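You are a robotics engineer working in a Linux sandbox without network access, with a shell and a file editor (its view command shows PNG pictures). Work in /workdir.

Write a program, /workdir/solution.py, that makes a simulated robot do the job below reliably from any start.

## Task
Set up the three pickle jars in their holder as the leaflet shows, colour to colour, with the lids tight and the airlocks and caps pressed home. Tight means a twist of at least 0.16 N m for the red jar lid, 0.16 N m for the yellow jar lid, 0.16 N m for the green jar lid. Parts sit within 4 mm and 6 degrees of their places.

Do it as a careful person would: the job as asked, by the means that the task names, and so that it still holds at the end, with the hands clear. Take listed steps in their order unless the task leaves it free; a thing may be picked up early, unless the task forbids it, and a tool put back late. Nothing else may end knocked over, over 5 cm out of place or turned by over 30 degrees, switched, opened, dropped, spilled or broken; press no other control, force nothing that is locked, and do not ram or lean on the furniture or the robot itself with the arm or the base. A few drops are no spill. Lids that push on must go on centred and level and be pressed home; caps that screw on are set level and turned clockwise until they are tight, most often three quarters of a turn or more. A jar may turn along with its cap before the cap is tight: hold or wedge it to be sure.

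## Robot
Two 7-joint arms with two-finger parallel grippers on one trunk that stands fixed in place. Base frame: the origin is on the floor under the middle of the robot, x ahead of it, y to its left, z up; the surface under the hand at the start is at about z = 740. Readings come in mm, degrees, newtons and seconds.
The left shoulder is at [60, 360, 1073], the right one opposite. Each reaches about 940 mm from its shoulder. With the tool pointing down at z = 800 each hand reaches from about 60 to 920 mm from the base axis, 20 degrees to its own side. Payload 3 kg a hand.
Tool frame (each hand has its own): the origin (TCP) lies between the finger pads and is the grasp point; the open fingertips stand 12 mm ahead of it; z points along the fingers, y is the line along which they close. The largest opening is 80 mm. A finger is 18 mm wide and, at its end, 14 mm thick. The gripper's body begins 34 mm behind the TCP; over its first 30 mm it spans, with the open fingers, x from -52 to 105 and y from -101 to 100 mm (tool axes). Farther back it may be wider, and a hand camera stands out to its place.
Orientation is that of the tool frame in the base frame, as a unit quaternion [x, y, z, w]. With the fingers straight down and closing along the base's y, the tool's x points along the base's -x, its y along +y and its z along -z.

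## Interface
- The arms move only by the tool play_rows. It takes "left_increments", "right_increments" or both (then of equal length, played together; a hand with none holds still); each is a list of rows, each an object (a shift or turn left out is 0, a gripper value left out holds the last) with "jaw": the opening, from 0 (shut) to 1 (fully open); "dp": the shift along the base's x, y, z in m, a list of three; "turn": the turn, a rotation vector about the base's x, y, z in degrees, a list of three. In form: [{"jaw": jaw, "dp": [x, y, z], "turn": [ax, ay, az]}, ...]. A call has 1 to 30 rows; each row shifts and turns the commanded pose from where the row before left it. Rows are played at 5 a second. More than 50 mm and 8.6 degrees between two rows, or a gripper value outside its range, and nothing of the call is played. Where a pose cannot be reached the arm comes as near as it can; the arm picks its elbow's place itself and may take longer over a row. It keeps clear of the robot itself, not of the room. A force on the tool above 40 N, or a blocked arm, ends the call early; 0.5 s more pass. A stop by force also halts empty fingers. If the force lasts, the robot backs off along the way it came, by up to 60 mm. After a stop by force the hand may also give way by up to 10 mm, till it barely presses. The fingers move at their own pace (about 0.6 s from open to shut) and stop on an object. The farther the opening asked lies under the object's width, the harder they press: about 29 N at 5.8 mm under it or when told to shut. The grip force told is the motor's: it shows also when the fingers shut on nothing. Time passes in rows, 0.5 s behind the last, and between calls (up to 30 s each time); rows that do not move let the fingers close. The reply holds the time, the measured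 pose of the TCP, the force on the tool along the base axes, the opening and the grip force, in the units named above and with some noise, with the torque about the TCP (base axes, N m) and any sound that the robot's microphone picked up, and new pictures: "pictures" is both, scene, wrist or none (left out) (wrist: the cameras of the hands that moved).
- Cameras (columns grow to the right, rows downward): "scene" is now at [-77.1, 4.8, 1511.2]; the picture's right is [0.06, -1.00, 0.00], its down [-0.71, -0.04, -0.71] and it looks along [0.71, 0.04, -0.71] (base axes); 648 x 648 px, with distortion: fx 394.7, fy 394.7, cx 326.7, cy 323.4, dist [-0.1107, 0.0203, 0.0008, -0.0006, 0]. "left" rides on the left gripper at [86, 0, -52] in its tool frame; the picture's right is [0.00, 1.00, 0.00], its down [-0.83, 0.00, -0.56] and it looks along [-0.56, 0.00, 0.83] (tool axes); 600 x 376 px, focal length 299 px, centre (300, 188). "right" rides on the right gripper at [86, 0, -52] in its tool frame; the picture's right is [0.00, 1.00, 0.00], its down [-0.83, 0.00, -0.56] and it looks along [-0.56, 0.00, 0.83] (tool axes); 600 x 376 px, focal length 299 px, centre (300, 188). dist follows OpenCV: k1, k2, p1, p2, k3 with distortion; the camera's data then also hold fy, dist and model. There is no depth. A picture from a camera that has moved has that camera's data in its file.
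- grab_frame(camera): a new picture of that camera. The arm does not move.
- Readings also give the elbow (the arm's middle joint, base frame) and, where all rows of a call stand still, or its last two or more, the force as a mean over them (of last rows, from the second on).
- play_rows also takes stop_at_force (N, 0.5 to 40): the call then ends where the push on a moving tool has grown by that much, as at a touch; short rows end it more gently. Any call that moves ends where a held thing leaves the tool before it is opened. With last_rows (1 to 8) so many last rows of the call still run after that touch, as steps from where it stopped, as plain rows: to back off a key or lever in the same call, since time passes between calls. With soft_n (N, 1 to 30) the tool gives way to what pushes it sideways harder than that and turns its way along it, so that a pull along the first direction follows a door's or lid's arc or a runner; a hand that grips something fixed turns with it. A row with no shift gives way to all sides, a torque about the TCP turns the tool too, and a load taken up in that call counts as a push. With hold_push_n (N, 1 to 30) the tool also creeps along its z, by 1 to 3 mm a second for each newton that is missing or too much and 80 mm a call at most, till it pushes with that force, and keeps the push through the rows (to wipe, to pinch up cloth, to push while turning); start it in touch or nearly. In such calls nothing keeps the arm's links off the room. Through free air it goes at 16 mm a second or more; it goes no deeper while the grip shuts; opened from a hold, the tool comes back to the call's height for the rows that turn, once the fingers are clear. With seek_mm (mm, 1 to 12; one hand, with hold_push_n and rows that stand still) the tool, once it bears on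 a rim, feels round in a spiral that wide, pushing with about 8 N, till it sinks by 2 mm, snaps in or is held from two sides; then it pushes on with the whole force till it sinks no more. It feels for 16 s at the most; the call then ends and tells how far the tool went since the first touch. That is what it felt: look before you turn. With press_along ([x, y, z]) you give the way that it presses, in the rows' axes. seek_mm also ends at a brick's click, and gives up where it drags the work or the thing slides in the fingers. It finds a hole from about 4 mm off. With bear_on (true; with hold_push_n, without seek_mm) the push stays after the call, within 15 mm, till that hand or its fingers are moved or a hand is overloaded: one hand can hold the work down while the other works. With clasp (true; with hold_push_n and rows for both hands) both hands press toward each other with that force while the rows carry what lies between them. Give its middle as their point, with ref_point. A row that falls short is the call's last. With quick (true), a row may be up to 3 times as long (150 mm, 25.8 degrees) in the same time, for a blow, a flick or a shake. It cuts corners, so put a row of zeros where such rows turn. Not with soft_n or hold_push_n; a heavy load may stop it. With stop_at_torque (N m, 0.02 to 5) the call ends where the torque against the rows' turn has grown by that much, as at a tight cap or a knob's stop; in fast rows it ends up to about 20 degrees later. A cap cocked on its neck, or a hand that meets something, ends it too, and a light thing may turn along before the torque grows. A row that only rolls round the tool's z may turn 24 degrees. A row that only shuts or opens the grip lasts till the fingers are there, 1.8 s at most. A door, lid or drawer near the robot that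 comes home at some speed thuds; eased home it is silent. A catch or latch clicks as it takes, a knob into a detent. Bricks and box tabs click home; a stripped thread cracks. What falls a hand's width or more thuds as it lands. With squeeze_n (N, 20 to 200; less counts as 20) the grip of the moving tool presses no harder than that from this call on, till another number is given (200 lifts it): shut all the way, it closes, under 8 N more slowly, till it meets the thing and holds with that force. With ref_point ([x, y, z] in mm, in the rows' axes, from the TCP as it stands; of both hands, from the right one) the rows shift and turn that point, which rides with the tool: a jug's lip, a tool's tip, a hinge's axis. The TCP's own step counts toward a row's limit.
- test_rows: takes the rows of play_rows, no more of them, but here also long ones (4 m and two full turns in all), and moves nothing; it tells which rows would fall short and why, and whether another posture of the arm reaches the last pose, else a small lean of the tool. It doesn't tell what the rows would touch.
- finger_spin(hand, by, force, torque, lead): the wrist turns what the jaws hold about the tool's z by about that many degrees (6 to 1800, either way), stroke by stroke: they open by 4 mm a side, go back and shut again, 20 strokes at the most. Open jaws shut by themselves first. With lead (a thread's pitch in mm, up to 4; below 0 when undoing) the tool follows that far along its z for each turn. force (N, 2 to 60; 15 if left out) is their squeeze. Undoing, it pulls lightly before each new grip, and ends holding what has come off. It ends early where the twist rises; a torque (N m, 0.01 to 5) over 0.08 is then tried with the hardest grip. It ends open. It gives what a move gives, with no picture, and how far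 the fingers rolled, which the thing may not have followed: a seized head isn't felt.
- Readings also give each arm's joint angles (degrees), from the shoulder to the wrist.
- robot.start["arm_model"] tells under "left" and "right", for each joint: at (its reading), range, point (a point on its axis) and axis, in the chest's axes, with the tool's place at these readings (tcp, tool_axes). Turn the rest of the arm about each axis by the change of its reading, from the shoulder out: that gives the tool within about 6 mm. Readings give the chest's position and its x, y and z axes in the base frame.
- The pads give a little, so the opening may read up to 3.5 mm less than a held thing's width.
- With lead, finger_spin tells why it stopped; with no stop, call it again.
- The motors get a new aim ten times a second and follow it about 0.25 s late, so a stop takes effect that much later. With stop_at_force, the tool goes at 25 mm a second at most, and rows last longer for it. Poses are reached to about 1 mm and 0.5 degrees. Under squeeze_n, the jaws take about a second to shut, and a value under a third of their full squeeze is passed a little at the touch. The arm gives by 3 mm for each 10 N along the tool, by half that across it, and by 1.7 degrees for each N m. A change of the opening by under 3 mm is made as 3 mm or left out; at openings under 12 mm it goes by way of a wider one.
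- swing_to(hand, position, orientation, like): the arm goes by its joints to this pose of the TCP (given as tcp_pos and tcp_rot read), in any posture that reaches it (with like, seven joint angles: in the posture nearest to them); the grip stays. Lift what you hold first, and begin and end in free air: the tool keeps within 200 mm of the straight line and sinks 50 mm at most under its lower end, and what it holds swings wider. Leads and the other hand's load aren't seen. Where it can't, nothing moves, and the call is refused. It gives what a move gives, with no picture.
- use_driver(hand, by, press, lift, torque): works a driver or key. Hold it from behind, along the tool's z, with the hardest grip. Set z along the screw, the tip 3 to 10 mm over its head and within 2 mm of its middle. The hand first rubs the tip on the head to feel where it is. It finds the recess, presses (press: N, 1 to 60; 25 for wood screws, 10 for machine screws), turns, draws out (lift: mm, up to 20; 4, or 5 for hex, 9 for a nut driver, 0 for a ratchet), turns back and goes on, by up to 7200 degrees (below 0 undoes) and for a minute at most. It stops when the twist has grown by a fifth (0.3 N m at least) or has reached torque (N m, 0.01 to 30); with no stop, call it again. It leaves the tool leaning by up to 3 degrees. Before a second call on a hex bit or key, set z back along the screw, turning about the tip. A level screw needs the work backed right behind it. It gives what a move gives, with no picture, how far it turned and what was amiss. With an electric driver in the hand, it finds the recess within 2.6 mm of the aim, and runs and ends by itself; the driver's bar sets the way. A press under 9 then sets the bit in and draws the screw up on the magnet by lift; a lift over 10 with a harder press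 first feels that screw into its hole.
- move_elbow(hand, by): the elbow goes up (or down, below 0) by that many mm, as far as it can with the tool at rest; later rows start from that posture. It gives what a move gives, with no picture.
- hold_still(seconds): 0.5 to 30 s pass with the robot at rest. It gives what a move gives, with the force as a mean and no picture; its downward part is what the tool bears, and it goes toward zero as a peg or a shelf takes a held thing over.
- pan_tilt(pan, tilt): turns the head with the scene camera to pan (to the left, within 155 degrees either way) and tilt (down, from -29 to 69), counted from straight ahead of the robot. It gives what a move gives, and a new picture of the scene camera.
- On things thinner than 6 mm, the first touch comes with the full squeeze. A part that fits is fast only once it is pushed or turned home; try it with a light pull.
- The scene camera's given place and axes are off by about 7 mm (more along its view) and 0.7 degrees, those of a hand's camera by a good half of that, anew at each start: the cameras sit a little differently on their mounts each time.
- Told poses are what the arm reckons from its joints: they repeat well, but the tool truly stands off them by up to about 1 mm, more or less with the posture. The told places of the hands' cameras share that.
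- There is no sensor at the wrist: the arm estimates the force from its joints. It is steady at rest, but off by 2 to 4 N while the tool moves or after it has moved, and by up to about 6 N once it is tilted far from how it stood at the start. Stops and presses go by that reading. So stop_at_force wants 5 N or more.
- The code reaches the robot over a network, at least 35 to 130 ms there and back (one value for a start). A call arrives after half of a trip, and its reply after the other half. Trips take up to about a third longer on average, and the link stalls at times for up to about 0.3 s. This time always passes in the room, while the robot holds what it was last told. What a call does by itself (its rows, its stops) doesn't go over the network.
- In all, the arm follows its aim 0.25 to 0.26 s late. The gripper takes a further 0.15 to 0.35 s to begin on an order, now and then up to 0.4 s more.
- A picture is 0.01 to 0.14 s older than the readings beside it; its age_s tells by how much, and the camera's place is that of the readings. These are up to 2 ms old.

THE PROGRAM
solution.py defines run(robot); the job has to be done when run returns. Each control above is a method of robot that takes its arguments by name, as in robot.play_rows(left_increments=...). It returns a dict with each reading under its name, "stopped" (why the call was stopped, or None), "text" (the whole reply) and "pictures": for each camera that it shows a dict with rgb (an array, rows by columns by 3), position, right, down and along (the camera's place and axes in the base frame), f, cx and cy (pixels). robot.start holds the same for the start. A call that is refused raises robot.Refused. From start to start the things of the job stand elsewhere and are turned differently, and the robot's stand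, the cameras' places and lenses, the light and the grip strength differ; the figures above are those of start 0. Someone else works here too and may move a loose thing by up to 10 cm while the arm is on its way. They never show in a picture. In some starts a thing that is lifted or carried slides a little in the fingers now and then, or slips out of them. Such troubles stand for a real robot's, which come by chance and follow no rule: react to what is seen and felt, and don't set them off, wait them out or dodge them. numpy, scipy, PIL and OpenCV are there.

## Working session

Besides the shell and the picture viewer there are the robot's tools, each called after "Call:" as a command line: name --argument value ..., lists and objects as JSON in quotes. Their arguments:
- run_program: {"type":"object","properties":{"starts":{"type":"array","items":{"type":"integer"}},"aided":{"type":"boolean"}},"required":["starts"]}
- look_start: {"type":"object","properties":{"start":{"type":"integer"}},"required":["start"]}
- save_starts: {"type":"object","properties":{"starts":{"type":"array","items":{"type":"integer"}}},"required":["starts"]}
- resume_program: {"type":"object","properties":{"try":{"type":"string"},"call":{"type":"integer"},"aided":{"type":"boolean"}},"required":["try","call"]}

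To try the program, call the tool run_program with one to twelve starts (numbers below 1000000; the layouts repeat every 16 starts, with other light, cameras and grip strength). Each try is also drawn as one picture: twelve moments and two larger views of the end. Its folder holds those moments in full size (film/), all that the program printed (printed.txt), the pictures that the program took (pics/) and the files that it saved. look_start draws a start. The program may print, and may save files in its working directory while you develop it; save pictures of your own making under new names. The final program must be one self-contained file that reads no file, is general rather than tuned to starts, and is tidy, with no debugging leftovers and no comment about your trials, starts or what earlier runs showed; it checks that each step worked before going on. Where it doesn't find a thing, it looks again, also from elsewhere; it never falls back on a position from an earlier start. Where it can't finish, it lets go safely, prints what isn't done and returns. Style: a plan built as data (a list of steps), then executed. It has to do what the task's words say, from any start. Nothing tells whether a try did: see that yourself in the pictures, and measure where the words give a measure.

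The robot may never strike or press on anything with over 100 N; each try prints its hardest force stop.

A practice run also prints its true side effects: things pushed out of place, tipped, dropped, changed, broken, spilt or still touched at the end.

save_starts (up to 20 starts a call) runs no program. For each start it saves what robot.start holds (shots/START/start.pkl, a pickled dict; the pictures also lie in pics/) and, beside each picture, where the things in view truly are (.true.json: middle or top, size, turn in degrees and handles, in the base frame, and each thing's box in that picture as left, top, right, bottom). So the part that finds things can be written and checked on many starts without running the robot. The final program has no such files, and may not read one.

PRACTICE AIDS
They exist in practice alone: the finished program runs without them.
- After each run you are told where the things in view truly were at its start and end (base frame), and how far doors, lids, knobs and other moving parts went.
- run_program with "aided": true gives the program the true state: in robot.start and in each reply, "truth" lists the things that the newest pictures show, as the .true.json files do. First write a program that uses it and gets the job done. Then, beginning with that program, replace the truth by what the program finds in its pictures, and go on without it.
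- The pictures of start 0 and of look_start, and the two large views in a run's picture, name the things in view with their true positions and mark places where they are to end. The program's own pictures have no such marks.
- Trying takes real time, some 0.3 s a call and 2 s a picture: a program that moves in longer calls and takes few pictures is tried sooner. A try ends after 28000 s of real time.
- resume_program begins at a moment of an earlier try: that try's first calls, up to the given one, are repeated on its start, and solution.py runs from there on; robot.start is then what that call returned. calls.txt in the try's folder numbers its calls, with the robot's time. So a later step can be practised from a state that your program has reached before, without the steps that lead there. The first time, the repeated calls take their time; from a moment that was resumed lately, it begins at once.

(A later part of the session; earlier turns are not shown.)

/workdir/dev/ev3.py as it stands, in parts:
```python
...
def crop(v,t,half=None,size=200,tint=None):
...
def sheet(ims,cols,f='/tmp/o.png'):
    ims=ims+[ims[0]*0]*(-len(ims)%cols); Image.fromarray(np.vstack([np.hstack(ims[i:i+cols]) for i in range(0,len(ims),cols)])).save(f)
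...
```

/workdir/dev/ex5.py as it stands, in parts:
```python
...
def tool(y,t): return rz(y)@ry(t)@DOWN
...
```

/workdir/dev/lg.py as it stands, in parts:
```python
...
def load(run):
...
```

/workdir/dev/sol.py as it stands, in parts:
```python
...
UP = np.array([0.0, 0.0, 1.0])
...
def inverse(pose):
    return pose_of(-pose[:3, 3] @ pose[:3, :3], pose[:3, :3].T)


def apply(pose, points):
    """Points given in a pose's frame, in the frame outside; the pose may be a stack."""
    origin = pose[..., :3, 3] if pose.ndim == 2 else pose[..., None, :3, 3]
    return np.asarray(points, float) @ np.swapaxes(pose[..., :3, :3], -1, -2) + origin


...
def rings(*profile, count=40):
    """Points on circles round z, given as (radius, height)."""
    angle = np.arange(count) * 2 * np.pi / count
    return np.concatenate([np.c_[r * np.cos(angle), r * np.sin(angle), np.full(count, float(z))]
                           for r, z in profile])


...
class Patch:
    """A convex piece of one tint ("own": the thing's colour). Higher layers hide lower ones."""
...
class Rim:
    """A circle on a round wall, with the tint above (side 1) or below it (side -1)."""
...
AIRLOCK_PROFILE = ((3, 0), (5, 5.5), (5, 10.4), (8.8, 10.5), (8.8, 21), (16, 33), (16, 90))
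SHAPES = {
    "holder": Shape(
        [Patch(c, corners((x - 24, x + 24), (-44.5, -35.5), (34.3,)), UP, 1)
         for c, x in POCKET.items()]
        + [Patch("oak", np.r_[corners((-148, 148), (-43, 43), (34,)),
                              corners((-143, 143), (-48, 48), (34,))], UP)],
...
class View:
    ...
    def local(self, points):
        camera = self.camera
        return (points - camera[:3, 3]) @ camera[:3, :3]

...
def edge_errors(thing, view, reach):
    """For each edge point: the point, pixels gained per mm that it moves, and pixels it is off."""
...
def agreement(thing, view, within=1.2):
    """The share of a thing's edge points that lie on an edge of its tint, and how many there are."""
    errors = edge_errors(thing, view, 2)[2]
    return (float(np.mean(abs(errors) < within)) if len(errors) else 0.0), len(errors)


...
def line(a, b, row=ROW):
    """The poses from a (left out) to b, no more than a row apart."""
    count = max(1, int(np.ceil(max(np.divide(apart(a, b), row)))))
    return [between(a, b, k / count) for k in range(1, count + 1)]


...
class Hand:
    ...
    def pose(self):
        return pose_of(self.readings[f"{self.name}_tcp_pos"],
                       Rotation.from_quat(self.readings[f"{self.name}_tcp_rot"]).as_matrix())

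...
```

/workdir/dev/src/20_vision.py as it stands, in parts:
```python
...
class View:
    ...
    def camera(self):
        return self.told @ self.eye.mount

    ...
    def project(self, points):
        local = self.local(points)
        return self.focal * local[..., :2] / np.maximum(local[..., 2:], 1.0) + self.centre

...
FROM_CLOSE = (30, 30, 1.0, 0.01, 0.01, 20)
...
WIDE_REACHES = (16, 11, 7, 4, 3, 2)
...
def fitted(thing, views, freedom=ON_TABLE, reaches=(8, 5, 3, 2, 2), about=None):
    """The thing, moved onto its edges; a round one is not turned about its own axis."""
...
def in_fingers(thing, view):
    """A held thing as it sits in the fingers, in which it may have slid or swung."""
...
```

```bash
cd /workdir && cut -c1-160 runs/015_start12/printed.txt | sed -n 143,230p; grep -h -E "airlock|cap" runs/015_start{3,11}/printed.txt | cut -c1-170 | grep -v -E "SEARCH|nowhere" | head -70
```

```text
 620.0 #410    verify green lid ag 0.49/187 err (-0.8,0.2,-0.6) lean 0.0/0 -> green lid ag 0.95/186 err (-0.1,0.8,-0.4) lean 0.0/0 fast False
 622.5 #414    holder True holder ag 0.79/299 err (-0.7,0.9,0.0) lean 0.0/0
 624.5 #415     feel 8.0 free (0.2,-0.3,0.5) F [0.4, -0.1, 0.7]
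 662.3 #416     finger_spin ['fingers rolled: 458.0', 'strokes: 5', 'stopped: the twist at the wrist rose to the torque asked for'] [652.2, -103.1, 869.5]
 664.6 #419    verify green lid ag 0.24/186 err (-1.2,0.6,-0.6) lean 0.0/0 -> green lid ag 0.94/186 err (-0.1,-0.3,-0.4) lean 0.0/0 fast True
 664.6 #419 STEP press the yellow airlock into its lid
 664.6 #419   take yellow airlock (843.7,-405.5,756.0) right slant 95 skew 0 cost 10.4 to (395.0,100.0,756.0)
 685.1 #424    recheck True yellow airlock ag 0.56/250 err (-0.4,-0.2,-0.0) lean 90.0/90
 688.5 #426     feel 8.0 free (-0.1,0.7,0.3) F [0.9, 1.2, -0.9]
 688.5 #427    recheck False yellow airlock ag 0.24/109 err (-0.4,-0.2,-0.0) lean 90.0/90
press the yellow airlock into its lid: the yellow airlock is not where it was
 689.6 #428    SEARCH yellow airlock
 722.6 #453    found yellow airlock (843.2,-405.8,756.0) lean 90
 722.6 #453   take yellow airlock (843.2,-405.8,756.0) right slant 95 skew 0 cost 10.3 to (395.0,100.0,756.0)
 740.4 #458    recheck True yellow airlock ag 0.49/190 err (-1.2,0.4,0.0) lean 90.0/90
 744.1 #460     feel 8.0 free (-0.6,0.4,-0.7) F [-0.5, 0.8, -1.1]
 744.1 #461    recheck True yellow airlock ag 0.88/67 err (-1.2,0.4,0.0) lean 90.0/90
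 745.9 #462     shut 30.9 25.0
 759.6 #467     feel 8.0 touch (0.3,0.6,5.7) F [1.7, 1.4, -1.0]
 761.7 #470    recheck True yellow airlock ag 0.31/192 err (-2.4,-0.9,0.0) lean 90.0/90
 761.7 #470   take yellow airlock (439.6,101.1,756.0) left slant 60 skew 0 cost 6.3 
 777.6 #479    recheck True yellow airlock ag 0.72/271 err (-0.9,-0.1,0.0) lean 90.0/90
 781.6 #481     feel 8.0 free (0.1,-0.6,-0.6) F [0.5, 0.9, 2.3]
 781.6 #482    recheck True yellow airlock ag 0.68/269 err (-1.1,0.3,0.0) lean 90.0/90
 783.8 #483     shut 31.5 25.3
 795.6 #489    grasp yellow airlock ag 0.57/231 err (-0.4,-0.2,0.3) lean 0.1/0 change (-0.5,-0.9,0.2) (0.0,-0.1,-0.1)
 795.6 #489    holder True holder ag 0.00/0 err (-1.7,-2.2,0.0) lean 0.0/0
 797.3 #491    grasp yellow airlock ag 0.57/232 err (-0.4,-0.6,0.2) lean 0.9/0 change (-0.4,0.0,0.1) (-0.2,-0.6,0.2)
 797.3 #491    holder True holder ag 0.00/0 err (-1.6,-2.0,0.0) lean 0.0/0
 797.3 #491    lined yellow lid ag 0.50/157 err (-1.7,-2.6,-0.6) lean 0.0/0 off (0.5,-0.2)
 801.0 #493     feel 8.0 touch (0.8,0.5,3.9) F [1.0, 0.6, 1.4]
 805.0 #494     ['heard: snap']
 805.0 #494     feel 28.0 touch (1.0,0.1,27.6) F [1.7, 0.2, 2.2]
 807.3 #497    verify yellow airlock ag 0.09/139 err (-1.7,-2.6,0.0) lean 0.0/0 -> yellow airlock ag 0.47/139 err (0.5,0.4,-1.2) lean 0.0/0 fast True
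 807.3 #497 STEP press the red airlock into its lid
 807.3 #497   take red airlock (814.4,-264.4,756.0) right slant 90 skew 0 cost 11.3 to (565.0,-300.0,756.0)
 832.6 #506    recheck True red airlock ag 0.51/191 err (-0.9,0.7,0.0) lean 90.0/90
 836.2 #508     feel 8.0 free (0.2,-0.2,0.2) F [-0.4, 0.4, -1.6]
 836.2 #509    recheck True red airlock ag 0.90/61 err (-1.2,0.7,0.0) lean 90.0/90
 838.0 #510     shut 30.9 24.8
 846.4 #515     feel 8.0 touch (0.5,0.0,6.0) F [-0.3, 0.7, 0.3]
 848.5 #518    recheck True red airlock ag 0.25/192 err (1.3,0.9,0.0) lean 90.0/90
 848.5 #518   take red airlock (521.3,-300.1,756.0) left slant 60 skew 0 cost 5.9 
 863.3 #526    recheck True red airlock ag 0.68/273 err (0.1,0.7,0.0) lean 90.0/90
 866.7 #528     feel 8.0 free (0.2,0.1,0.5) F [0.5, -1.6, -1.2]
 866.7 #529    recheck True red airlock ag 0.51/271 err (-0.2,0.7,0.0) lean 90.0/90
 868.5 #530     shut 31.5 25.4
 877.6 #535    grasp red airlock ag 0.53/233 err (-1.3,-0.7,-0.5) lean 0.4/0 change (0.7,-0.6,1.4) (0.2,-0.5,0.1)
 877.6 #535    holder False holder ag 0.00/0 err (-1.6,-2.0,0.0) lean 0.0/0
 877.6 #535    SEARCH holder
press the red airlock into its lid: the holder is nowhere to be seen
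1172.0 #736     feel 8.0 touch (0.2,0.3,5.8) F [3.7, -0.3, -0.4]
1174.1 #739    recheck True red airlock ag 0.75/273 err (-1.0,1.1,0.0) lean 90.0/90
1174.1 #739   take red airlock (460.0,122.1,756.0) left slant 60 skew 0 cost 6.3 
1176.5 #741    recheck True red airlock ag 0.77/273 err (-0.7,1.0,0.0) lean 90.0/90
1179.7 #743     feel 8.0 free (0.5,-0.5,0.4) F [2.4, 0.6, -1.2]
1179.7 #744    recheck True red airlock ag 0.57/270 err (-0.7,0.5,0.0) lean 90.0/90
1181.5 #745     shut 31.5 25.0
1192.7 #751    grasp red airlock ag 0.52/232 err (-1.7,-1.0,0.9) lean 2.6/1 change (-2.3,-0.7,1.4) (0.4,-2.1,-0.6)
1192.7 #751    holder False holder ag 0.00/0 err (-1.6,-2.0,0.0) lean 0.0/0
1192.7 #751    SEARCH holder
1348.0 #867    VAULT right
press the red airlock into its lid: the holder is nowhere to be seen
1482.7 #952     feel 8.0 touch (0.1,-0.7,16.3) F [2.6, 0.0, 0.7]
1484.8 #955    recheck True red airlock ag 0.78/266 err (-1.3,0.5,0.0) lean 90.0/90
1484.8 #955   take red airlock (461.7,120.5,756.0) left slant 60 skew 0 cost 6.3 
1487.4 #957    recheck True red airlock ag 0.77/272 err (-1.3,0.8,0.0) lean 90.0/90
1490.7 #959     feel 8.0 free (-0.2,-0.2,0.1) F [3.1, -0.6, 0.3]
1490.7 #960    recheck True red airlock ag 0.52/269 err (-0.7,0.4,0.0) lean 90.0/90
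1492.7 #961     shut 31.5 25.0
1504.0 #967    grasp red airlock ag 0.52/229 err (-1.9,-0.8,0.7) lean 2.5/1 change (-1.8,-0.1,1.8) (0.3,-2.2,-0.4)
1504.0 #967    holder False holder ag 0.00/0 err (-1.6,-2.0,0.0) lean 0.0/0
1504.0 #967    SEARCH holder
1628.6 #1057     ['heard: thud']
1628.6 #1057     STOP play_rows stopped in row 24 (left hand): the held thing left the tool; the commanded pose is now the measured one
press the red airlock into its lid: the red airlock slipped out of the fingers
1628.6 #1057    SEARCH red airlock
1664.4 #1081    found red airlock (532.4,22.2,756.0) lean 90
1664.4 #1081   take red airlock (532.4,22.2,756.0) left slant 90 skew -55 cost 12.1 to (380.0,-115.0,756.0)
1686.0 #1085    recheck True red airlock ag 0.74/283 err (0.7,2.1,0.0) lean 90.0/90
1689.5 #1087     feel 8.0 free (0.6,-0.2,0.2) F [1.2, 0.1, -0.4]
1689.5 #1088    recheck True red airlock ag 0.55/208 err (1.5,2.0,0.0) lean 90.0/90
1691.0 #1089     shut 33.3 25.1
1691.0 #1089    VAULT left
1703.1 #1093     feel 8.0 touch (-0.2,0.8,5.9) F [2.0, -0.1, -0.3]
1705.6 #1096    recheck False red airlock ag 0.02/282 err (28.0,-11.0,0.0) lean 90.0/90
press the red airlock into its lid: the red airlock did not stay as it was put down
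1705.6 #1096    SEARCH red airlock
 661.1 #388 STEP press the yellow airlock into its lid
 661.1 #388   take yellow airlock (666.3,-99.8,756.0) left slant 60 skew 0 cost 5.8 
 669.1 #393    recheck True yellow airlock ag 0.67/273 err (-0.2,-0.5,-0.0) lean 90.0/90
 672.5 #396    recheck True yellow airlock ag 0.66/272 err (-0.4,-0.5,-0.0) lean 90.0/90
 685.9 #403    grasp yellow airlock ag 0.55/196 err (1.1,-2.8,2.7) lean 6.6/0 change (-3.4,-2.6,1.5) (-0.9,-6.2,1.0)
 690.1 #408    grasp yellow airlock ag 0.55/209 err (0.6,-1.1,0.4) lean 5.2/6 change (3.5,0.9,-0.0) (0.6,5.3,-1.0)
 692.1 #410    grasp yellow airlock ag 0.54/194 err (1.2,-3.4,1.9) lean 5.1/1 change (-2.0,-0.1,0.4) (-1.2,-4.8,1.5)
 694.0 #412    grasp yellow airlock ag 0.58/209 err (0.9,-1.2,0.2) lean 5.5/6 change (1.1,0.0,-0.3) (1.1,4.8,-1.8)
 696.8 #414    grasp yellow airlock ag 0.51/195 err (0.7,-3.2,2.0) lean 5.0/1 change (-2.1,-0.8,0.2) (-1.1,-4.7,1.3)
press the yellow airlock into its lid: the yellow airlock could not be lined up with its seat
 712.4 #422    recheck True yellow airlock ag 0.69/273 err (-0.7,-0.0,0.0) lean 90.0/90
 712.4 #422   take yellow airlock (538.3,63.0,756.0) right slant 60 skew 0 cost 5.9 
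 726.5 #431    recheck True yellow airlock ag 0.63/270 err (-0.5,-0.6,0.0) lean 90.0/90
 729.9 #434    recheck True yellow airlock ag 0.53/275 err (-0.5,-0.3,0.0) lean 90.0/90
 739.2 #440    grasp yellow airlock ag 0.67/141 err (4.7,0.5,1.4) lean 0.5/1 change (-3.3,-1.0,2.9) (0.2,-0.8,-0.4)
 740.5 #442    grasp yellow airlock ag 0.69/138 err (3.9,-0.4,1.3) lean 0.5/1 change (-0.1,-0.3,-0.4) (-0.2,-0.0,0.3)
 755.5 #449    verify yellow airlock ag 0.06/103 err (0.9,-1.0,0.0) lean 0.0/0 -> yellow airlock ag 0.55/96 err (-1.3,-0.9,-1.9) lean 0.0/0 fast True
 755.5 #449 STEP press the red airlock into its lid
 755.5 #449   take red airlock (512.8,-344.7,756.0) right slant 60 skew 0 cost 6.2 
 762.3 #454    recheck True red airlock ag 0.74/272 err (-0.9,-0.8,0.0) lean 90.0/90
 765.7 #457    recheck True red airlock ag 0.51/273 err (-0.4,-0.5,0.0) lean 90.0/90
 775.6 #463    grasp red airlock ag 0.59/192 err (1.3,3.1,1.0) lean 5.5/1 change (-2.4,0.9,1.8) (0.4,-5.9,-0.6)
 777.7 #465    grasp red airlock ag 0.61/200 err (1.0,3.0,0.6) lean 0.8/6 change (0.2,-0.3,-0.3) (0.4,0.3,-0.2)
 803.0 #472    verify red airlock ag 0.06/129 err (0.0,-0.2,-0.0) lean 0.0/0 -> red airlock ag 0.42/117 err (-0.3,-1.7,-2.2) lean 0.0/0 fast True
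press the red airlock into its lid: the red airlock does not show in its seat
Not done: press the red airlock into its lid; press the green airlock into its lid; press the yellow cap onto its airlock; press the red cap onto its airlock; press the g
 102.2 #100   take red airlock (862.5,-81.1,756.0) right slant 101 skew 55 cost 17.4 to (480.0,15.0,756.0)
 147.2 #108    recheck True red airlock ag 0.65/250 err (-1.7,-1.6,-0.0) lean 90.0/90
 150.5 #111    recheck True red airlock ag 0.29/160 err (-1.6,-1.3,-0.0) lean 90.0/90
 165.3 #120    recheck True red airlock ag 0.50/244 err (-1.5,-2.6,0.0) lean 90.0/90
 738.7 #466 STEP press the yellow airlock into its lid
 738.7 #466   take yellow airlock (639.5,-145.2,756.0) left slant 90 skew 0 cost 8.6 to (408.2,-91.8,756.0)
 755.2 #475    recheck True yellow airlock ag 0.73/243 err (-0.7,0.0,-0.0) lean 90.0/90
 758.6 #478    recheck False yellow airlock ag 0.12/145 err (-0.7,0.0,-0.0) lean 90.0/90
press the yellow airlock into its lid: the yellow airlock is not where it was
 800.9 #507    found yellow airlock (639.3,-145.8,756.0) lean 90
 800.9 #507   take yellow airlock (639.3,-145.8,756.0) right slant 90 skew 0 cost 8.6 to (408.2,-91.8,756.0)
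 810.2 #512    recheck True yellow airlock ag 0.65/253 err (-2.2,-0.8,-0.0) lean 90.0/90
 813.4 #515    recheck False yellow airlock ag 0.32/147 err (-2.2,-0.8,-0.0) lean 90.0/90
press the yellow airlock into its lid: the yellow airlock is not where it was
 848.3 #541    found yellow airlock (639.3,-145.7,756.0) lean 90
 848.3 #541   take yellow airlock (639.3,-145.7,756.0) right slant 90 skew 0 cost 8.6 to (408.2,-91.8,756.0)
 857.4 #546    recheck True yellow airlock ag 0.66/249 err (-2.1,-0.0,-0.0) lean 90.0/90
 860.9 #549    recheck False yellow airlock ag 0.15/149 err (-2.1,-0.0,-0.0) lean 90.0/90
press the yellow airlock into its lid: the yellow airlock is not where it was
 895.1 #575    found yellow airlock (639.0,-146.2,756.0) lean 90
 895.1 #575   take yellow airlock (639.0,-146.2,756.0) left slant 90 skew 0 cost 8.6 to (408.2,-91.8,756.0)
 912.1 #583    recheck True yellow airlock ag 0.69/244 err (-1.5,0.2,0.0) lean 90.0/90
 915.7 #586    recheck False yellow airlock ag 0.41/143 err (-1.5,0.2,0.0) lean 90.0/90
press the yellow airlock into its lid: the yellow airlock is not where it was
 955.4 #614    found yellow airlock (639.1,-145.8,756.0) lean 90
 955.4 #614   take yellow airlock (639.1,-145.8,756.0) right slant 90 skew 0 cost 8.6 to (408.2,-91.8,756.0)
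 965.1 #619    recheck True yellow airlock ag 0.65/249 err (-2.3,-0.3,-0.0) lean 90.0/90
 968.4 #622    recheck False yellow airlock ag 0.19/149 err (-2.3,-0.3,-0.0) lean 90.0/90
press the yellow airlock into its lid: the yellow airlock is not where it was
1003.0 #648    found yellow airlock (639.3,-146.1,756.0) lean 90
1003.0 #648   take yellow airlock (639.3,-146.1,756.0) right slant 90 skew 0 cost 8.6 to (408.2,-91.8,756.0)
1012.1 #653    recheck True yellow airlock ag 0.66/250 err (-2.2,-0.4,-0.0) lean 90.0/90
1015.4 #656    recheck False yellow airlock ag 0.35/150 err (-2.2,-0.4,-0.0) lean 90.0/90
press the yellow airlock into its lid: the yellow airlock is not where it was
Not done: press the yellow airlock into its lid; press the red airlock into its lid; press the green airlock into its lid; press the yellow cap onto its airlock; press th
```

```bash
cd /workdir && cat dev/ev3.py | head -60; cat > /tmp/a.py <<'E'
import sys; sys.path.insert(0,'/workdir/dev')
from lg import *
V=load('015_start0')
ims=[]
for n in (420,423,429,442,460,468):
    v=[v for v in V if v.n==n][0]
    ims.append(v.rgb[::-1,::-1].copy())
    print(n,[t for t in v.truth if 'airlock' in t['name']])
sheet(ims,2)
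E
python3 /tmp/a.py
```

```text
import sys,time,os
from ev1 import *
from PIL import Image
def calibrated(s):
    d,eyes,V=load(s); S=[v for v in V if v.tag=='survey']; Cv=[v for v in V if v.tag=='calib']
    f=f'/tmp/cal{s}.pkl'
    if os.path.exists(f):
        for h,m in pickle.load(open(f,'rb')).items(): eyes[h].mount=m
    else:
        T=[candidates(Thing(k,c),S)[0][1] for k,c in [('holder',None)]+list(product(('jar','lid','cap'),COLOURS))]
        calibrate(T,S+Cv); pickle.dump({h:eyes[h].mount for h in HANDS},open(f,'wb'))
    return d,eyes,V
def crop(v,t,half=None,size=200,tint=None):
    px=v.project(apply(t.pose,t.shape.solid)); c=(px.min(0)+px.max(0))/2; half=half or (px.max(0)-px.min(0)).max()*.62+4
    k=size/(2*half); M=np.array([[k,0,size/2-k*c[0]],[0,k,size/2-k*c[1]]])
    im=cv2.warpAffine(v.rgb,M,(size,size),flags=cv2.INTER_CUBIC); raw=im.copy()
    P,_,e=edge_errors(t,v,2)
    for p,x in zip(v.project(P),e): cv2.circle(im,tuple(int(round(z)) for z in M@[*p,1]),1,(0,0,255) if abs(x)<1.2 else (255,0,255),-1)
    im=im[::-1,::-1].copy(); cv2.putText(im,'%.2f n%d'%agreement(t,v),(2,12),0,.4,(0,0,0))
    if tint: 
        m=np.dstack([cv2.warpAffine(v.map(x),M,(size,size)) for x in tint])[::-1,::-1]; return np.vstack([im,m])
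    return im
def sheet(ims,cols,f='/tmp/o.png'):
    ims=ims+[ims[0]*0]*(-len(ims)%cols); Image.fromarray(np.vstack([np.hstack(ims[i:i+cols]) for i in range(0,len(ims),cols)])).save(f)
if __name__=='__main__':
    ims=[]
    for s,k,c in [(0,'airlock','yellow'),(3,'airlock','yellow'),(0,'jar','green'),(4,'airlock','green')]:
        d,eyes,V=calibrated(s); S=[v for v in V if v.tag=='survey']; t=candidates(Thing(k,c),S)[0][1]
        t=fitted(t,V)
        near=sorted([v for v in V if v.shows(t.middle)],key=lambda v:(v.tag!='survey',v.local(t.middle)[2]))
        near=[v for v in near if v.tag=='survey'][:3]+[v for v in near if v.tag!='survey'][:1]
        ims+=[crop(v,t,tint=(c,'grey','glass')) for v in near]+[np.zeros((400,200,3),np.uint8)]*(4-len(near))
    sheet(ims,8)
420 [{'name': 'red airlock', 'centre': [561.0, -368.0, 756.0], 'size': [32.0, 32.0, 90.0], 'yaw': -78.0, 'tilt': 90, 'foot_top_z': [735.0, 777.0]}, {'name': 'red airlock cap', 'centre': [443.0, -212.0, 746.0], 'size': [38.0, 38.0, 13.0], 'yaw': -82.0, 'tilt': 0, 'foot_top_z': [740.0, 753.0]}, {'name': 'yellow airlock', 'centre': [541.0, 260.0, 756.0], 'size': [32.0, 32.0, 90.0], 'yaw': 6.0, 'tilt': 90, 'foot_top_z': [740.0, 772.0]}, {'name': 'yellow airlock cap', 'centre': [621.0, 183.0, 746.0], 'size': [38.0, 38.0, 13.0], 'yaw': 77.0, 'tilt': 0, 'foot_top_z': [740.0, 753.0]}, {'name': 'green airlock', 'centre': [716.0, -424.0, 756.0], 'size': [32.0, 32.0, 90.0], 'yaw': 118.0, 'tilt': 90, 'foot_top_z': [740.0, 772.0]}, {'name': 'green airlock cap', 'centre': [498.0, 158.0, 746.0], 'size': [38.0, 38.0, 13.0], 'yaw': 175.0, 'tilt': 0, 'foot_top_z': [740.0, 753.0]}]
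423 [{'name': 'red airlock', 'centre': [561.0, -368.0, 756.0], 'size': [32.0, 32.0, 90.0], 'yaw': -78.0, 'tilt': 90, 'foot_top_z': [735.0, 777.0]}, {'name': 'red airlock cap', 'centre': [443.0, -212.0, 746.0], 'size': [38.0, 38.0, 13.0], 'yaw': -82.0, 'tilt': 0, 'foot_top_z': [740.0, 753.0]}, {'name': 'yellow airlock', 'centre': [541.0, 260.0, 756.0], 'size': [32.0, 32.0, 90.0], 'yaw': 6.0, 'tilt': 90, 'foot_top_z': [740.0, 772.0]}, {'name': 'yellow airlock cap', 'centre': [621.0, 183.0, 746.0], 'size': [38.0, 38.0, 13.0], 'yaw': 77.0, 'tilt': 0, 'foot_top_z': [740.0, 753.0]}, {'name': 'green airlock', 'centre': [716.0, -424.0, 756.0], 'size': [32.0, 32.0, 90.0], 'yaw': 118.0, 'tilt': 90, 'foot_top_z': [740.0, 772.0]}, {'name': 'green airlock cap', 'centre': [498.0, 158.0, 746.0], 'size': [38.0, 38.0, 13.0], 'yaw': 175.0, 'tilt': 0, 'foot_top_z': [740.0, 753.0]}]
429 [{'name': 'red airlock', 'centre': [561.0, -368.0, 756.0], 'size': [32.0, 32.0, 90.0], 'yaw': -78.0, 'tilt': 90, 'foot_top_z': [735.0, 777.0]}, {'name': 'red airlock cap', 'centre': [443.0, -212.0, 746.0], 'size': [38.0, 38.0, 13.0], 'yaw': -82.0, 'tilt': 0, 'foot_top_z': [740.0, 753.0]}, {'name': 'yellow airlock', 'centre': [562.0, -10.0, 930.0], 'size': [32.0, 32.0, 90.0], 'yaw': 100.0, 'tilt': 1, 'foot_top_z': [884.0, 975.0]}, {'name': 'yellow airlock cap', 'centre': [621.0, 183.0, 746.0], 'size': [38.0, 38.0, 13.0], 'yaw': 77.0, 'tilt': 0, 'foot_top_z': [740.0, 753.0]}, {'name': 'green airlock', 'centre': [716.0, -424.0, 756.0], 'size': [32.0, 32.0, 90.0], 'yaw': 118.0, 'tilt': 90, 'foot_top_z': [740.0, 772.0]}, {'name': 'green airlock cap', 'centre': [498.0, 158.0, 746.0], 'size': [38.0, 38.0, 13.0], 'yaw': 175.0, 'tilt': 0, 'foot_top_z': [740.0, 753.0]}]
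442 [{'name': 'red airlock', 'centre': [561.0, -368.0, 756.0], 'size': [32.0, 32.0, 90.0], 'yaw': -78.0, 'tilt': 90, 'foot_top_z': [735.0, 777.0]}, {'name': 'red airlock cap', 'centre': [443.0, -212.0, 746.0], 'size': [38.0, 38.0, 13.0], 'yaw': -82.0, 'tilt': 0, 'foot_top_z': [740.0, 753.0]}, {'name': 'yellow airlock', 'centre': [564.0, -9.0, 908.0], 'size': [32.0, 32.0, 90.0], 'yaw': 97.0, 'tilt': 0, 'foot_top_z': [863.0, 953.0]}, {'name': 'yellow airlock cap', 'centre': [621.0, 183.0, 746.0], 'size': [38.0, 38.0, 13.0], 'yaw': 77.0, 'tilt': 0, 'foot_top_z': [740.0, 753.0]}, {'name': 'green airlock', 'centre': [716.0, -424.0, 756.0], 'size': [32.0, 32.0, 90.0], 'yaw': 118.0, 'tilt': 90, 'foot_top_z': [740.0, 772.0]}, {'name': 'green airlock cap', 'centre': [498.0, 158.0, 746.0], 'size': [38.0, 38.0, 13.0], 'yaw': 175.0, 'tilt': 0, 'foot_top_z': [740.0, 753.0]}, {'name': 'airlock rack', 'centre': [790.0, -230.0, 749.0], 'size': [170.0, 52.0, 18.0], 'yaw': -90.0, 'tilt': 0, 'foot_top_z': [740.0, 758.0]}]
460 [{'name': 'red airlock', 'centre': [659.0, 2.0, 929.0], 'size': [32.0, 32.0, 90.0], 'yaw': -150.0, 'tilt': 0, 'foot_top_z': [884.0, 974.0]}, {'name': 'red airlock cap', 'centre': [443.0, -212.0, 746.0], 'size': [38.0, 38.0, 13.0], 'yaw': -82.0, 'tilt': 0, 'foot_top_z': [740.0, 753.0]}, {'name': 'yellow airlock', 'centre': [564.0, -9.0, 908.0], 'size': [32.0, 32.0, 90.0], 'yaw': 97.0, 'tilt': 0, 'foot_top_z': [863.0, 953.0]}, {'name': 'yellow airlock cap', 'centre': [621.0, 183.0, 746.0], 'size': [38.0, 38.0, 13.0], 'yaw': 77.0, 'tilt': 0, 'foot_top_z': [740.0, 753.0]}, {'name': 'green airlock', 'centre': [716.0, -424.0, 756.0], 'size': [32.0, 32.0, 90.0], 'yaw': 118.0, 'tilt': 90, 'foot_top_z': [740.0, 772.0]}, {'name': 'green airlock cap', 'centre': [498.0, 158.0, 746.0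], 'size': [38.0, 38.0, 13.0], 'yaw': 175.0, 'tilt': 0, 'foot_top_z': [740.0, 753.0]}]
468 [{'name': 'red airlock', 'centre': [658.0, 7.0, 908.0], 'size': [32.0, 32.0, 90.0], 'yaw': -148.0, 'tilt': 0, 'foot_top_z': [863.0, 953.0]}, {'name': 'red airlock cap', 'centre': [443.0, -212.0, 746.0], 'size': [38.0, 38.0, 13.0], 'yaw': -82.0, 'tilt': 0, 'foot_top_z': [740.0, 753.0]}, {'name': 'yellow airlock', 'centre': [564.0, -9.0, 908.0], 'size': [32.0, 32.0, 90.0], 'yaw': 97.0, 'tilt': 0, 'foot_top_z': [863.0, 953.0]}, {'name': 'yellow airlock cap', 'centre': [621.0, 183.0, 746.0], 'size': [38.0, 38.0, 13.0], 'yaw': 77.0, 'tilt': 0, 'foot_top_z': [740.0, 753.0]}, {'name': 'green airlock', 'centre': [716.0, -424.0, 756.0], 'size': [32.0, 32.0, 90.0], 'yaw': 118.0, 'tilt': 90, 'foot_top_z': [740.0, 772.0]}, {'name': 'green airlock cap', 'centre': [498.0, 158.0, 746.0], 'size': [38.0, 38.0, 13.0], 'yaw': 175.0, 'tilt': 0, 'foot_top_z': [740.0, 753.0]}]
```

View /tmp/o.png

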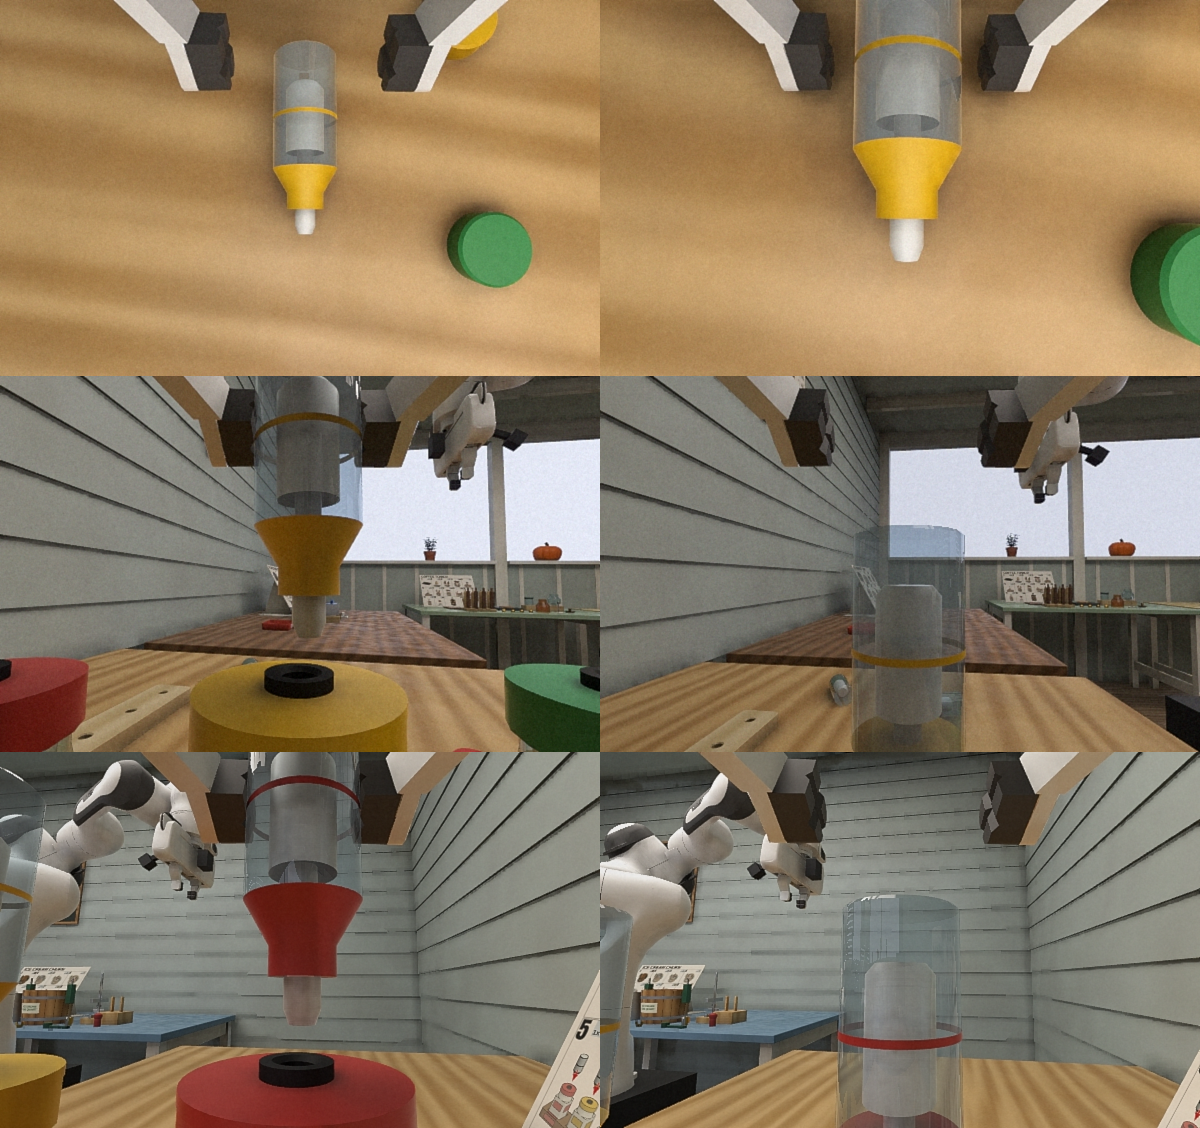

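```bash
cd /workdir && cat > /tmp/a.py <<'E'
import sys; sys.path.insert(0,'/workdir/dev')
from lg import *
V=load('015_start0')
ims=[]
for n,k in ((124,('cap','green')),(127,('cap','green')),(244,('weight','yellow')),(250,('weight','yellow')),(423,('airlock','yellow')),(429,('airlock','yellow'))):
    v=[v for v in V if v.n==n][0]
    t=v.T[k]; t=in_fingers(t,v) if v.held else fitted(t,[v],FROM_CLOSE,WIDE_REACHES)
    ims.append(crop(v,t,size=260,tint=(k[1] if k[0]!='weight' else 'glass','grey','black')))
sheet(ims,6)
E
python3 /tmp/a.py
```

```text
(no output)
```

View /tmp/o.png

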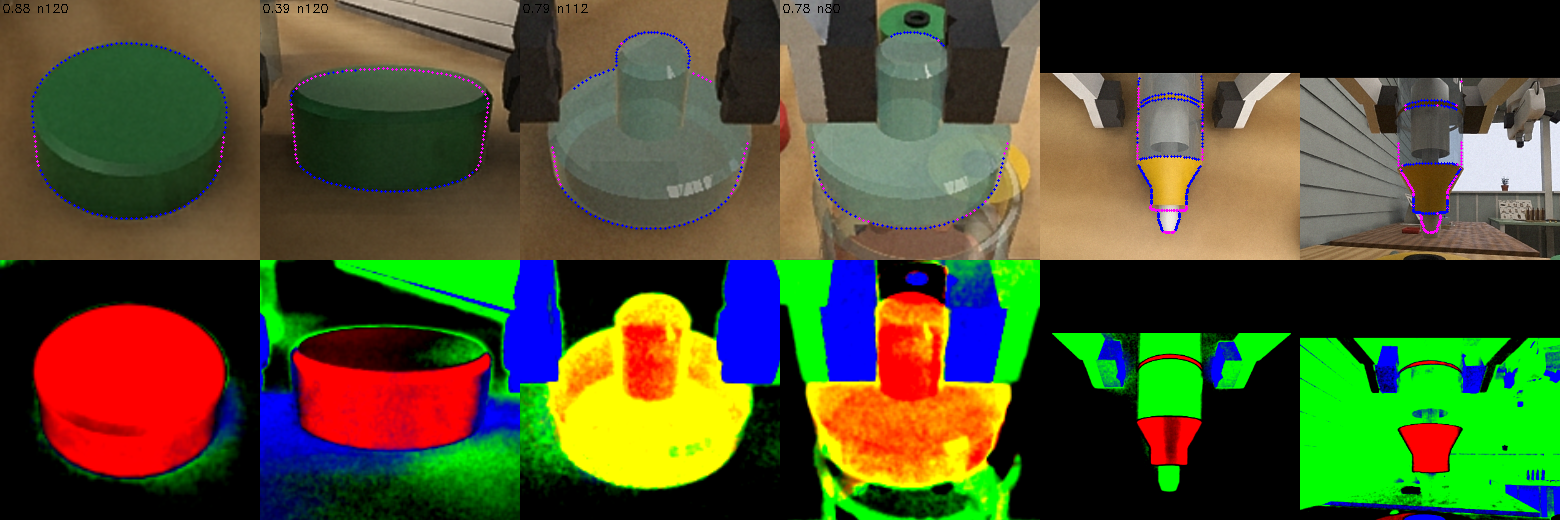

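```bash
cd /workdir && cat > /tmp/a.py <<'E'
import sys; sys.path.insert(0,'/workdir/dev')
from lg import *
def rect(v,origin,axis,H=(-5,95),R=24,k=8):
    # resample the picture on the plane through the axis that faces the camera
    c=v.camera[:3,3]; side=np.cross(axis,c-origin); side/=np.linalg.norm(side)
    hs=np.arange(H[1],H[0],-1/k); rs=np.arange(-R,R,1/k)
    P=origin+hs[:,None,None]*axis+rs[None,:,None]*side
    im=cv2.remap(v.rgb,v.project(P).astype(np.float32),None,cv2.INTER_CUBIC)
    for h in range(0,H[1],5):
        y=int((H[1]-h)*k); cv2.line(im,(0,y),(14,y),(255,255,255)); cv2.putText(im,str(h),(16,y+4),0,.4,(255,255,255))
    return im,(lambda r,h:(int((r+R)*k),int((H[1]-h)*k)))
ims=[]
for run,n,k in (('015_start0',460,('airlock','red')),('015_start0',423,('airlock','yellow')),('015_start0',420,('airlock','yellow')),('015_start12',535,('airlock','red'))):
    v=[v for v in load(run) if v.n==n][0]
    t=v.T[k]; t=in_fingers(t,v) if v.held else fitted(t,[v],FROM_CLOSE,WIDE_REACHES)
    im,f=rect(v,t.pose[:3,3],t.pose[:3,2])
    for r,h in AIRLOCK_PROFILE+((16,57.5),(16,59.5)):
        for s in (-1,1): cv2.circle(im,f(s*r,h),2,(0,255,255),-1)
    ims.append(im)
sheet(ims,4)
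E
python3 /tmp/a.py
```

```text
(no output)
```

View /tmp/o.png

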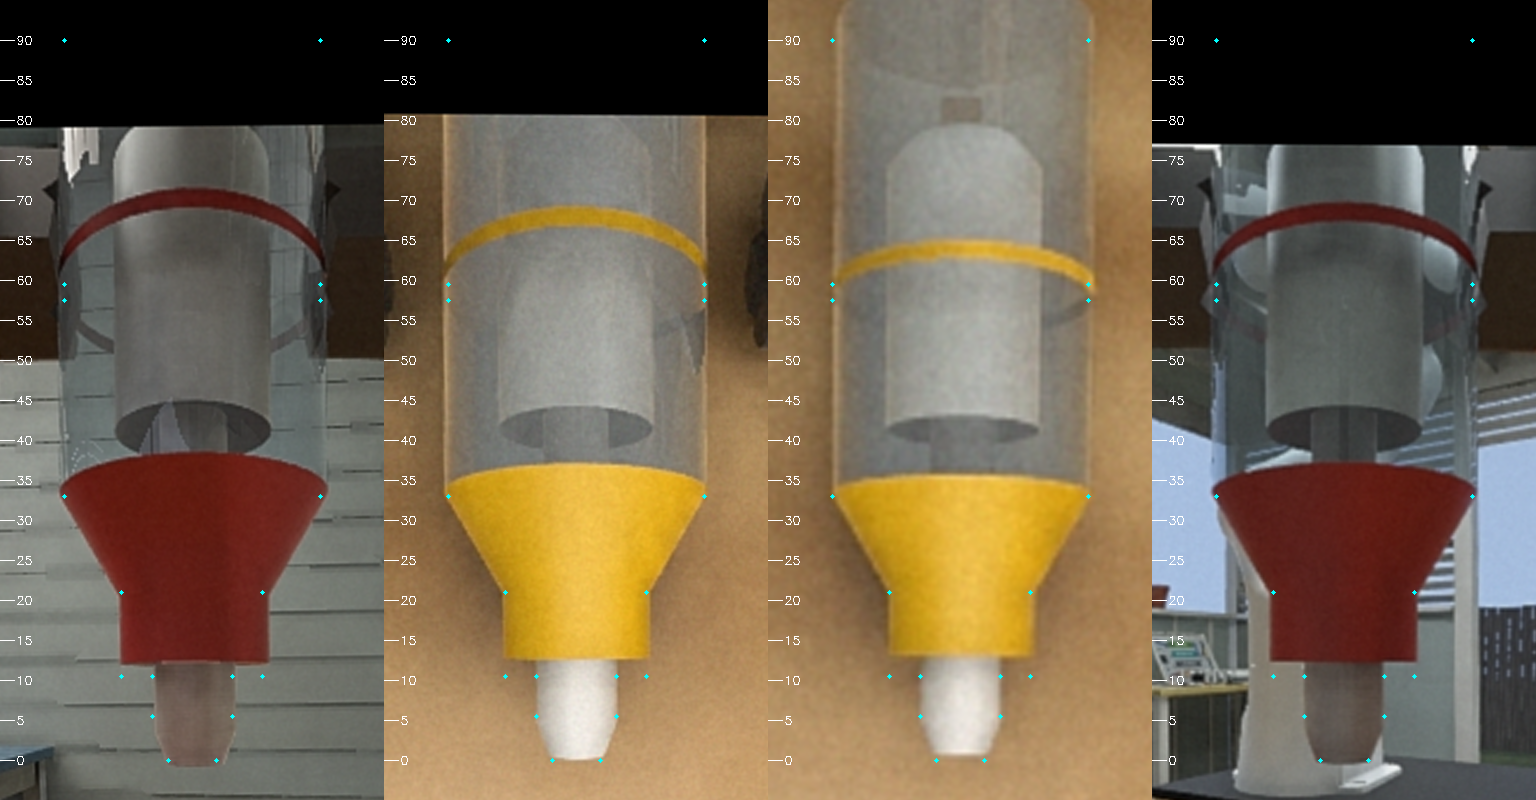

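```bash
cd /workdir && cat > dev/ev17.py <<'E'
# refine the shapes on the logged close views
from lg import *
import sol
RUNS=['014_start5']+['015_start%d'%s for s in (0,3,7,9,11,12)]
def cases(kind,most=60):
    out=[]
    for run in RUNS:
        for v in load(run):
            if v.tag[-1] not in('take','line_up') or not v.truth: continue
            for k,t in v.T.items():
                if k[0]!=kind or t.pose is None or t.placed: continue
                d=apply(inverse(v.tool),t.middle)
                if np.hypot(d[0],d[1])>65 or not -30<d[2]<90: continue
                held=v.held==k
                if v.held and not held: continue
                f=in_fingers(t,v) if held else fitted(t,[v],FROM_CLOSE,WIDE_REACHES)
                c=[x for x in v.truth if x['name'].split()[-1]==kind]
                if not c: continue
                x=min(c,key=lambda x:np.linalg.norm(f.middle-x['centre']))
                if np.linalg.norm(f.middle-x['centre'])<6: out.append((run,v,f,held,np.array(x['centre'])))
    return out[::max(1,len(out)//most)]
def cost(C,report=False):
    tot=[]
    for run,v,f,held,c in C:
        g=fitted(f,[v],(4,1.5,4,.5,2,2),(4,3,2),v.tool) if held else fitted(f,[v],(30,30,.5,.01,.01,20),(4,3,2))
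        e=edge_errors(g,v,3)[2]; tot.append(np.mean(np.where(np.isnan(e),4,np.minimum(e*e,4))))
        if report: print(run,v.n,held,'%.0f'%v.local(g.middle)[2],'%.2f'%agreement(g,v)[0],np.round((g.middle-c)@v.tool[:3,:3],1))
    return np.mean(tot)
def tune(kind,make,P,C):
    make(P); best=cost(C); print(best)
    for step in (.8,.4,.2):
        for k in P:
            for s in (1,-1):
                while True:
                    Q=dict(P); Q[k]+=s*step; make(Q); c=cost(C)
                    if c<best-1e-3: best,P=c,Q
                    else: break
        print(step,round(best,3),{k:round(x,1) for k,x in P.items()},flush=True)
    make(P); return P
def airlock(P):
    S=SHAPES['airlock']
    S.patches=[Patch('own',rings((P['r'],P['b']),(16,P['c']))),Patch('own',rings((P['r'],P['a']),(P['r'],P['b']),count=24))]
    S.rims=(Rim('own',P['r'],P['a'],1),Rim('own',16,P['c'],-1),Rim('own',P['R'],P['d'],1),Rim('own',P['R'],P['e'],-1))
def weight(P):
    S=SHAPES['weight']
    S.patches=[Patch('glass',rings((P['r']-P['c0'],0),(P['r'],P['c0']),(P['r'],P['h']-P['c']),(P['r']-P['c'],P['h']))),Patch('glass',rings((P['k'],P['h']),(P['k'],P['H']-P['ck']),(P['k']-P['ck'],P['H']),count=20))]
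def cap(P): SHAPES['cap'].patches=[Patch('own',rings((P['r'],0),(P['r'],P['h']-P['c']),(P['r']-P['c'],P['h'])))]
def lid(P): SHAPES['lid'].patches=[Patch('own',rings((P['r'],0),(P['r'],P['h']-P['c']),(P['r']-P['c'],P['h']))),Patch('black',rings((P['g'],P['h']),(P['g'],P['H']),count=24),UP,1,-.02)]
if __name__=='__main__':
    kind=sys.argv[1]; C=cases(kind,36); print(len(C))
    P=dict(airlock=dict(r=9,a=12.3,b=20.5,c=33,R=16.2,d=57.5,e=59.5),weight=dict(r=21.5,c0=0.01,h=11,c=1.2,k=7,H=27,ck=1),cap=dict(r=19,h=12.7,c=1.2),lid=dict(r=29.5,h=14.7,c=0.01,g=10,H=18.7))[kind]
    tune(kind,globals()[kind],P,C); cost(C[::3],True)
E
(python3 dev/ev17.py airlock > /tmp/t1.txt 2>&1; python3 dev/ev17.py cap >> /tmp/t1.txt 2>&1) & (python3 dev/ev17.py weight > /tmp/t2.txt 2>&1;  python3 dev/ev17.py lid >> /tmp/t2.txt 2>&1); wait; cat /tmp/t1.txt /tmp/t2.txt
```

```text
42
1.473291817530018
0.8 1.473 {'r': 9, 'a': 12.3, 'b': 20.5, 'c': 33, 'R': 16.2, 'd': 57.5, 'e': 59.5}
0.4 1.388 {'r': 9, 'a': 12.7, 'b': 21.7, 'c': 33, 'R': 16.2, 'd': 57.5, 'e': 59.1}
0.2 1.34 {'r': 8.8, 'a': 12.7, 'b': 21.1, 'c': 33, 'R': 16.2, 'd': 57.3, 'e': 59.1}
014_start5 392 False 147 0.00 [0.1 0.2 0. ]
014_start5 462 False 105 0.00 [-2.1  5.4  1. ]
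015_start0 399 False 146 0.60 [-1.4  0.9 -0.7]
015_start0 436 True 91 0.90 [0.6 0.6 0.2]
015_start3 396 False 84 0.94 [-0.6  0.6  0. ]
015_start3 431 False 153 0.99 [-0.4 -0.6  1.4]
015_start3 463 True 93 0.99 [ 0.9 -0.3  0.8]
015_start11 108 False 151 0.68 [-2.3  1.  -0.4]
015_start11 546 False 136 0.64 [ 1.7  1.7 -0.4]
015_start11 653 False 136 0.62 [ 2.   1.5 -0.5]
015_start12 458 False 151 0.29 [-1.9  0.7  0.9]
015_start12 506 False 143 0.28 [-2.   1.3  0.8]
015_start12 744 False 88 1.00 [0.4 0.6 0.7]
015_start12 1088 False 85 0.75 [-0.7  1.8 -0.3]
10
1.3673239867331184
0.8 1.367 {'r': 19, 'h': 12.7, 'c': 1.2}
0.4 1.315 {'r': 18.6, 'h': 13.1, 'c': 1.2}
0.2 1.307 {'r': 18.6, 'h': 13.3, 'c': 1.2}
015_start0 106 False 130 1.00 [ 2.1  0.3 -0.8]
015_start0 127 False 96 0.47 [-1.4  1.9  1.7]
015_start12 104 False 141 0.96 [ 0.4  0.9 -0.4]
015_start12 1088 False 76 0.66 [-0.   0.6 -0.9]
37
0.996015251047819
0.8 0.651 {'r': 21.5, 'c0': 1.6, 'h': 11.8, 'c': 1.2, 'k': 7, 'H': 27, 'ck': 1}
0.4 0.63 {'r': 21.5, 'c0': 2.0, 'h': 11.8, 'c': 1.2, 'k': 7, 'H': 27, 'ck': 1}
0.2 0.622 {'r': 21.5, 'c0': 2.0, 'h': 11.8, 'c': 1.2, 'k': 7, 'H': 27, 'ck': 1.2}
014_start5 158 False 157 1.00 [-0.8  1.   0.2]
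014_start5 190 True 98 0.73 [-1.3  0.2  0.7]
015_start0 244 False 102 0.99 [-1.3  0.2 -0.3]
015_start0 280 False 154 1.00 [-1.6  1.   0.4]
015_start3 159 False 146 0.96 [-0.8  0.4  0.5]
015_start3 198 False 146 0.92 [-1.2  0.4  0.7]
015_start11 184 False 119 1.00 [-1.5  0.1  1. ]
015_start11 228 True 105 0.84 [-2.2  0.8  1. ]
015_start11 275 False 106 0.92 [-1.6  0.7  0.4]
015_start11 320 False 101 0.99 [-0.5  0.   0.7]
015_start11 360 False 104 0.99 [-1.9  0.7  0.4]
015_start12 255 False 99 0.99 [-1.7  0.7 -0.7]
015_start12 321 True 101 0.45 [-1.6  0.5  0.1]
55
0.7681050609208269
0.8 0.768 {'r': 29.5, 'h': 14.7, 'c': 0.0, 'g': 10, 'H': 18.7}
0.4 0.712 {'r': 29.5, 'h': 15.1, 'c': 0.4, 'g': 10, 'H': 19.1}
0.2 0.7 {'r': 29.7, 'h': 15.1, 'c': 0.2, 'g': 10, 'H': 19.1}
014_start5 224 False 154 1.00 [-0.5 -0.8  0.2]
014_start5 235 True 105 0.98 [-0.1 -0.2  0.3]
014_start5 298 False 142 0.91 [-2.2 -0.5  1.4]
014_start5 309 True 89 0.95 [-0.5 -0.5 -0.7]
014_start5 342 True 104 0.92 [-0.4 -0.2  0.4]
015_start0 320 False 88 0.99 [0.3 1.  0.5]
015_start0 347 False 89 0.78 [ 0.1 -0.4  0.5]
015_start0 374 False 89 0.82 [ 0.6 -1.   0.5]
015_start3 238 False 87 0.73 [-1.5  0.6 -0.3]
015_start3 334 False 141 0.64 [-3.5  1.2  2.3]
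015_start3 362 False 128 0.85 [-1.  -0.3  0.5]
015_start3 373 True 88 0.78 [-0.3 -0.1 -1.1]
015_start11 389 True 93 0.94 [ 0.9  1.1 -0. ]
015_start11 421 True 98 0.71 [-0.3  0.7 -0.2]
015_start11 452 True 93 0.95 [0.2 0.4 0.1]
015_start12 345 True 92 0.95 [-0.5 -0.6 -0.9]
015_start12 368 False 93 0.82 [-0.1 -0.4 -0. ]
015_start12 394 False 141 0.89 [-0.7  0.4  0.8]
015_start12 405 True 93 0.92 [ 0.   0.6 -0.4]
```

```bash
cd /workdir && cat > /tmp/a.py <<'E'
import sys; sys.path.insert(0,'/workdir/dev')
from ev17 import *
airlock(dict(r=8.9,a=12.6,b=21,c=33,R=16.2,d=57.3,e=59.2))
weight({'r': 21.5, 'c0': 1.6, 'h': 11.8, 'c': 1.2, 'k': 7, 'H': 27, 'ck': 1.2})
ims=[]
for run,n,k in (('014_start5',392,'airlock'),('015_start12',458,'airlock'),('015_start12',506,'airlock'),('015_start11',546,'airlock'),('015_start3',334,'lid'),('015_start11',228,'weight'),('015_start12',321,'weight')):
    v=[v for v in load(run) if v.n==n][0]
    t=min((t for kk,t in v.T.items() if kk[0]==k and t.pose is not None),key=lambda t:np.linalg.norm(t.middle-v.tool[:3,3]))
    t=in_fingers(t,v) if v.held else fitted(t,[v],FROM_CLOSE,WIDE_REACHES)
    ims.append(crop(v,t,size=220,tint=(t.colour if k!='weight' else 'glass','grey','black')))
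sheet(ims,7)
E
python3 /tmp/a.py
```

```text
(no output)
```

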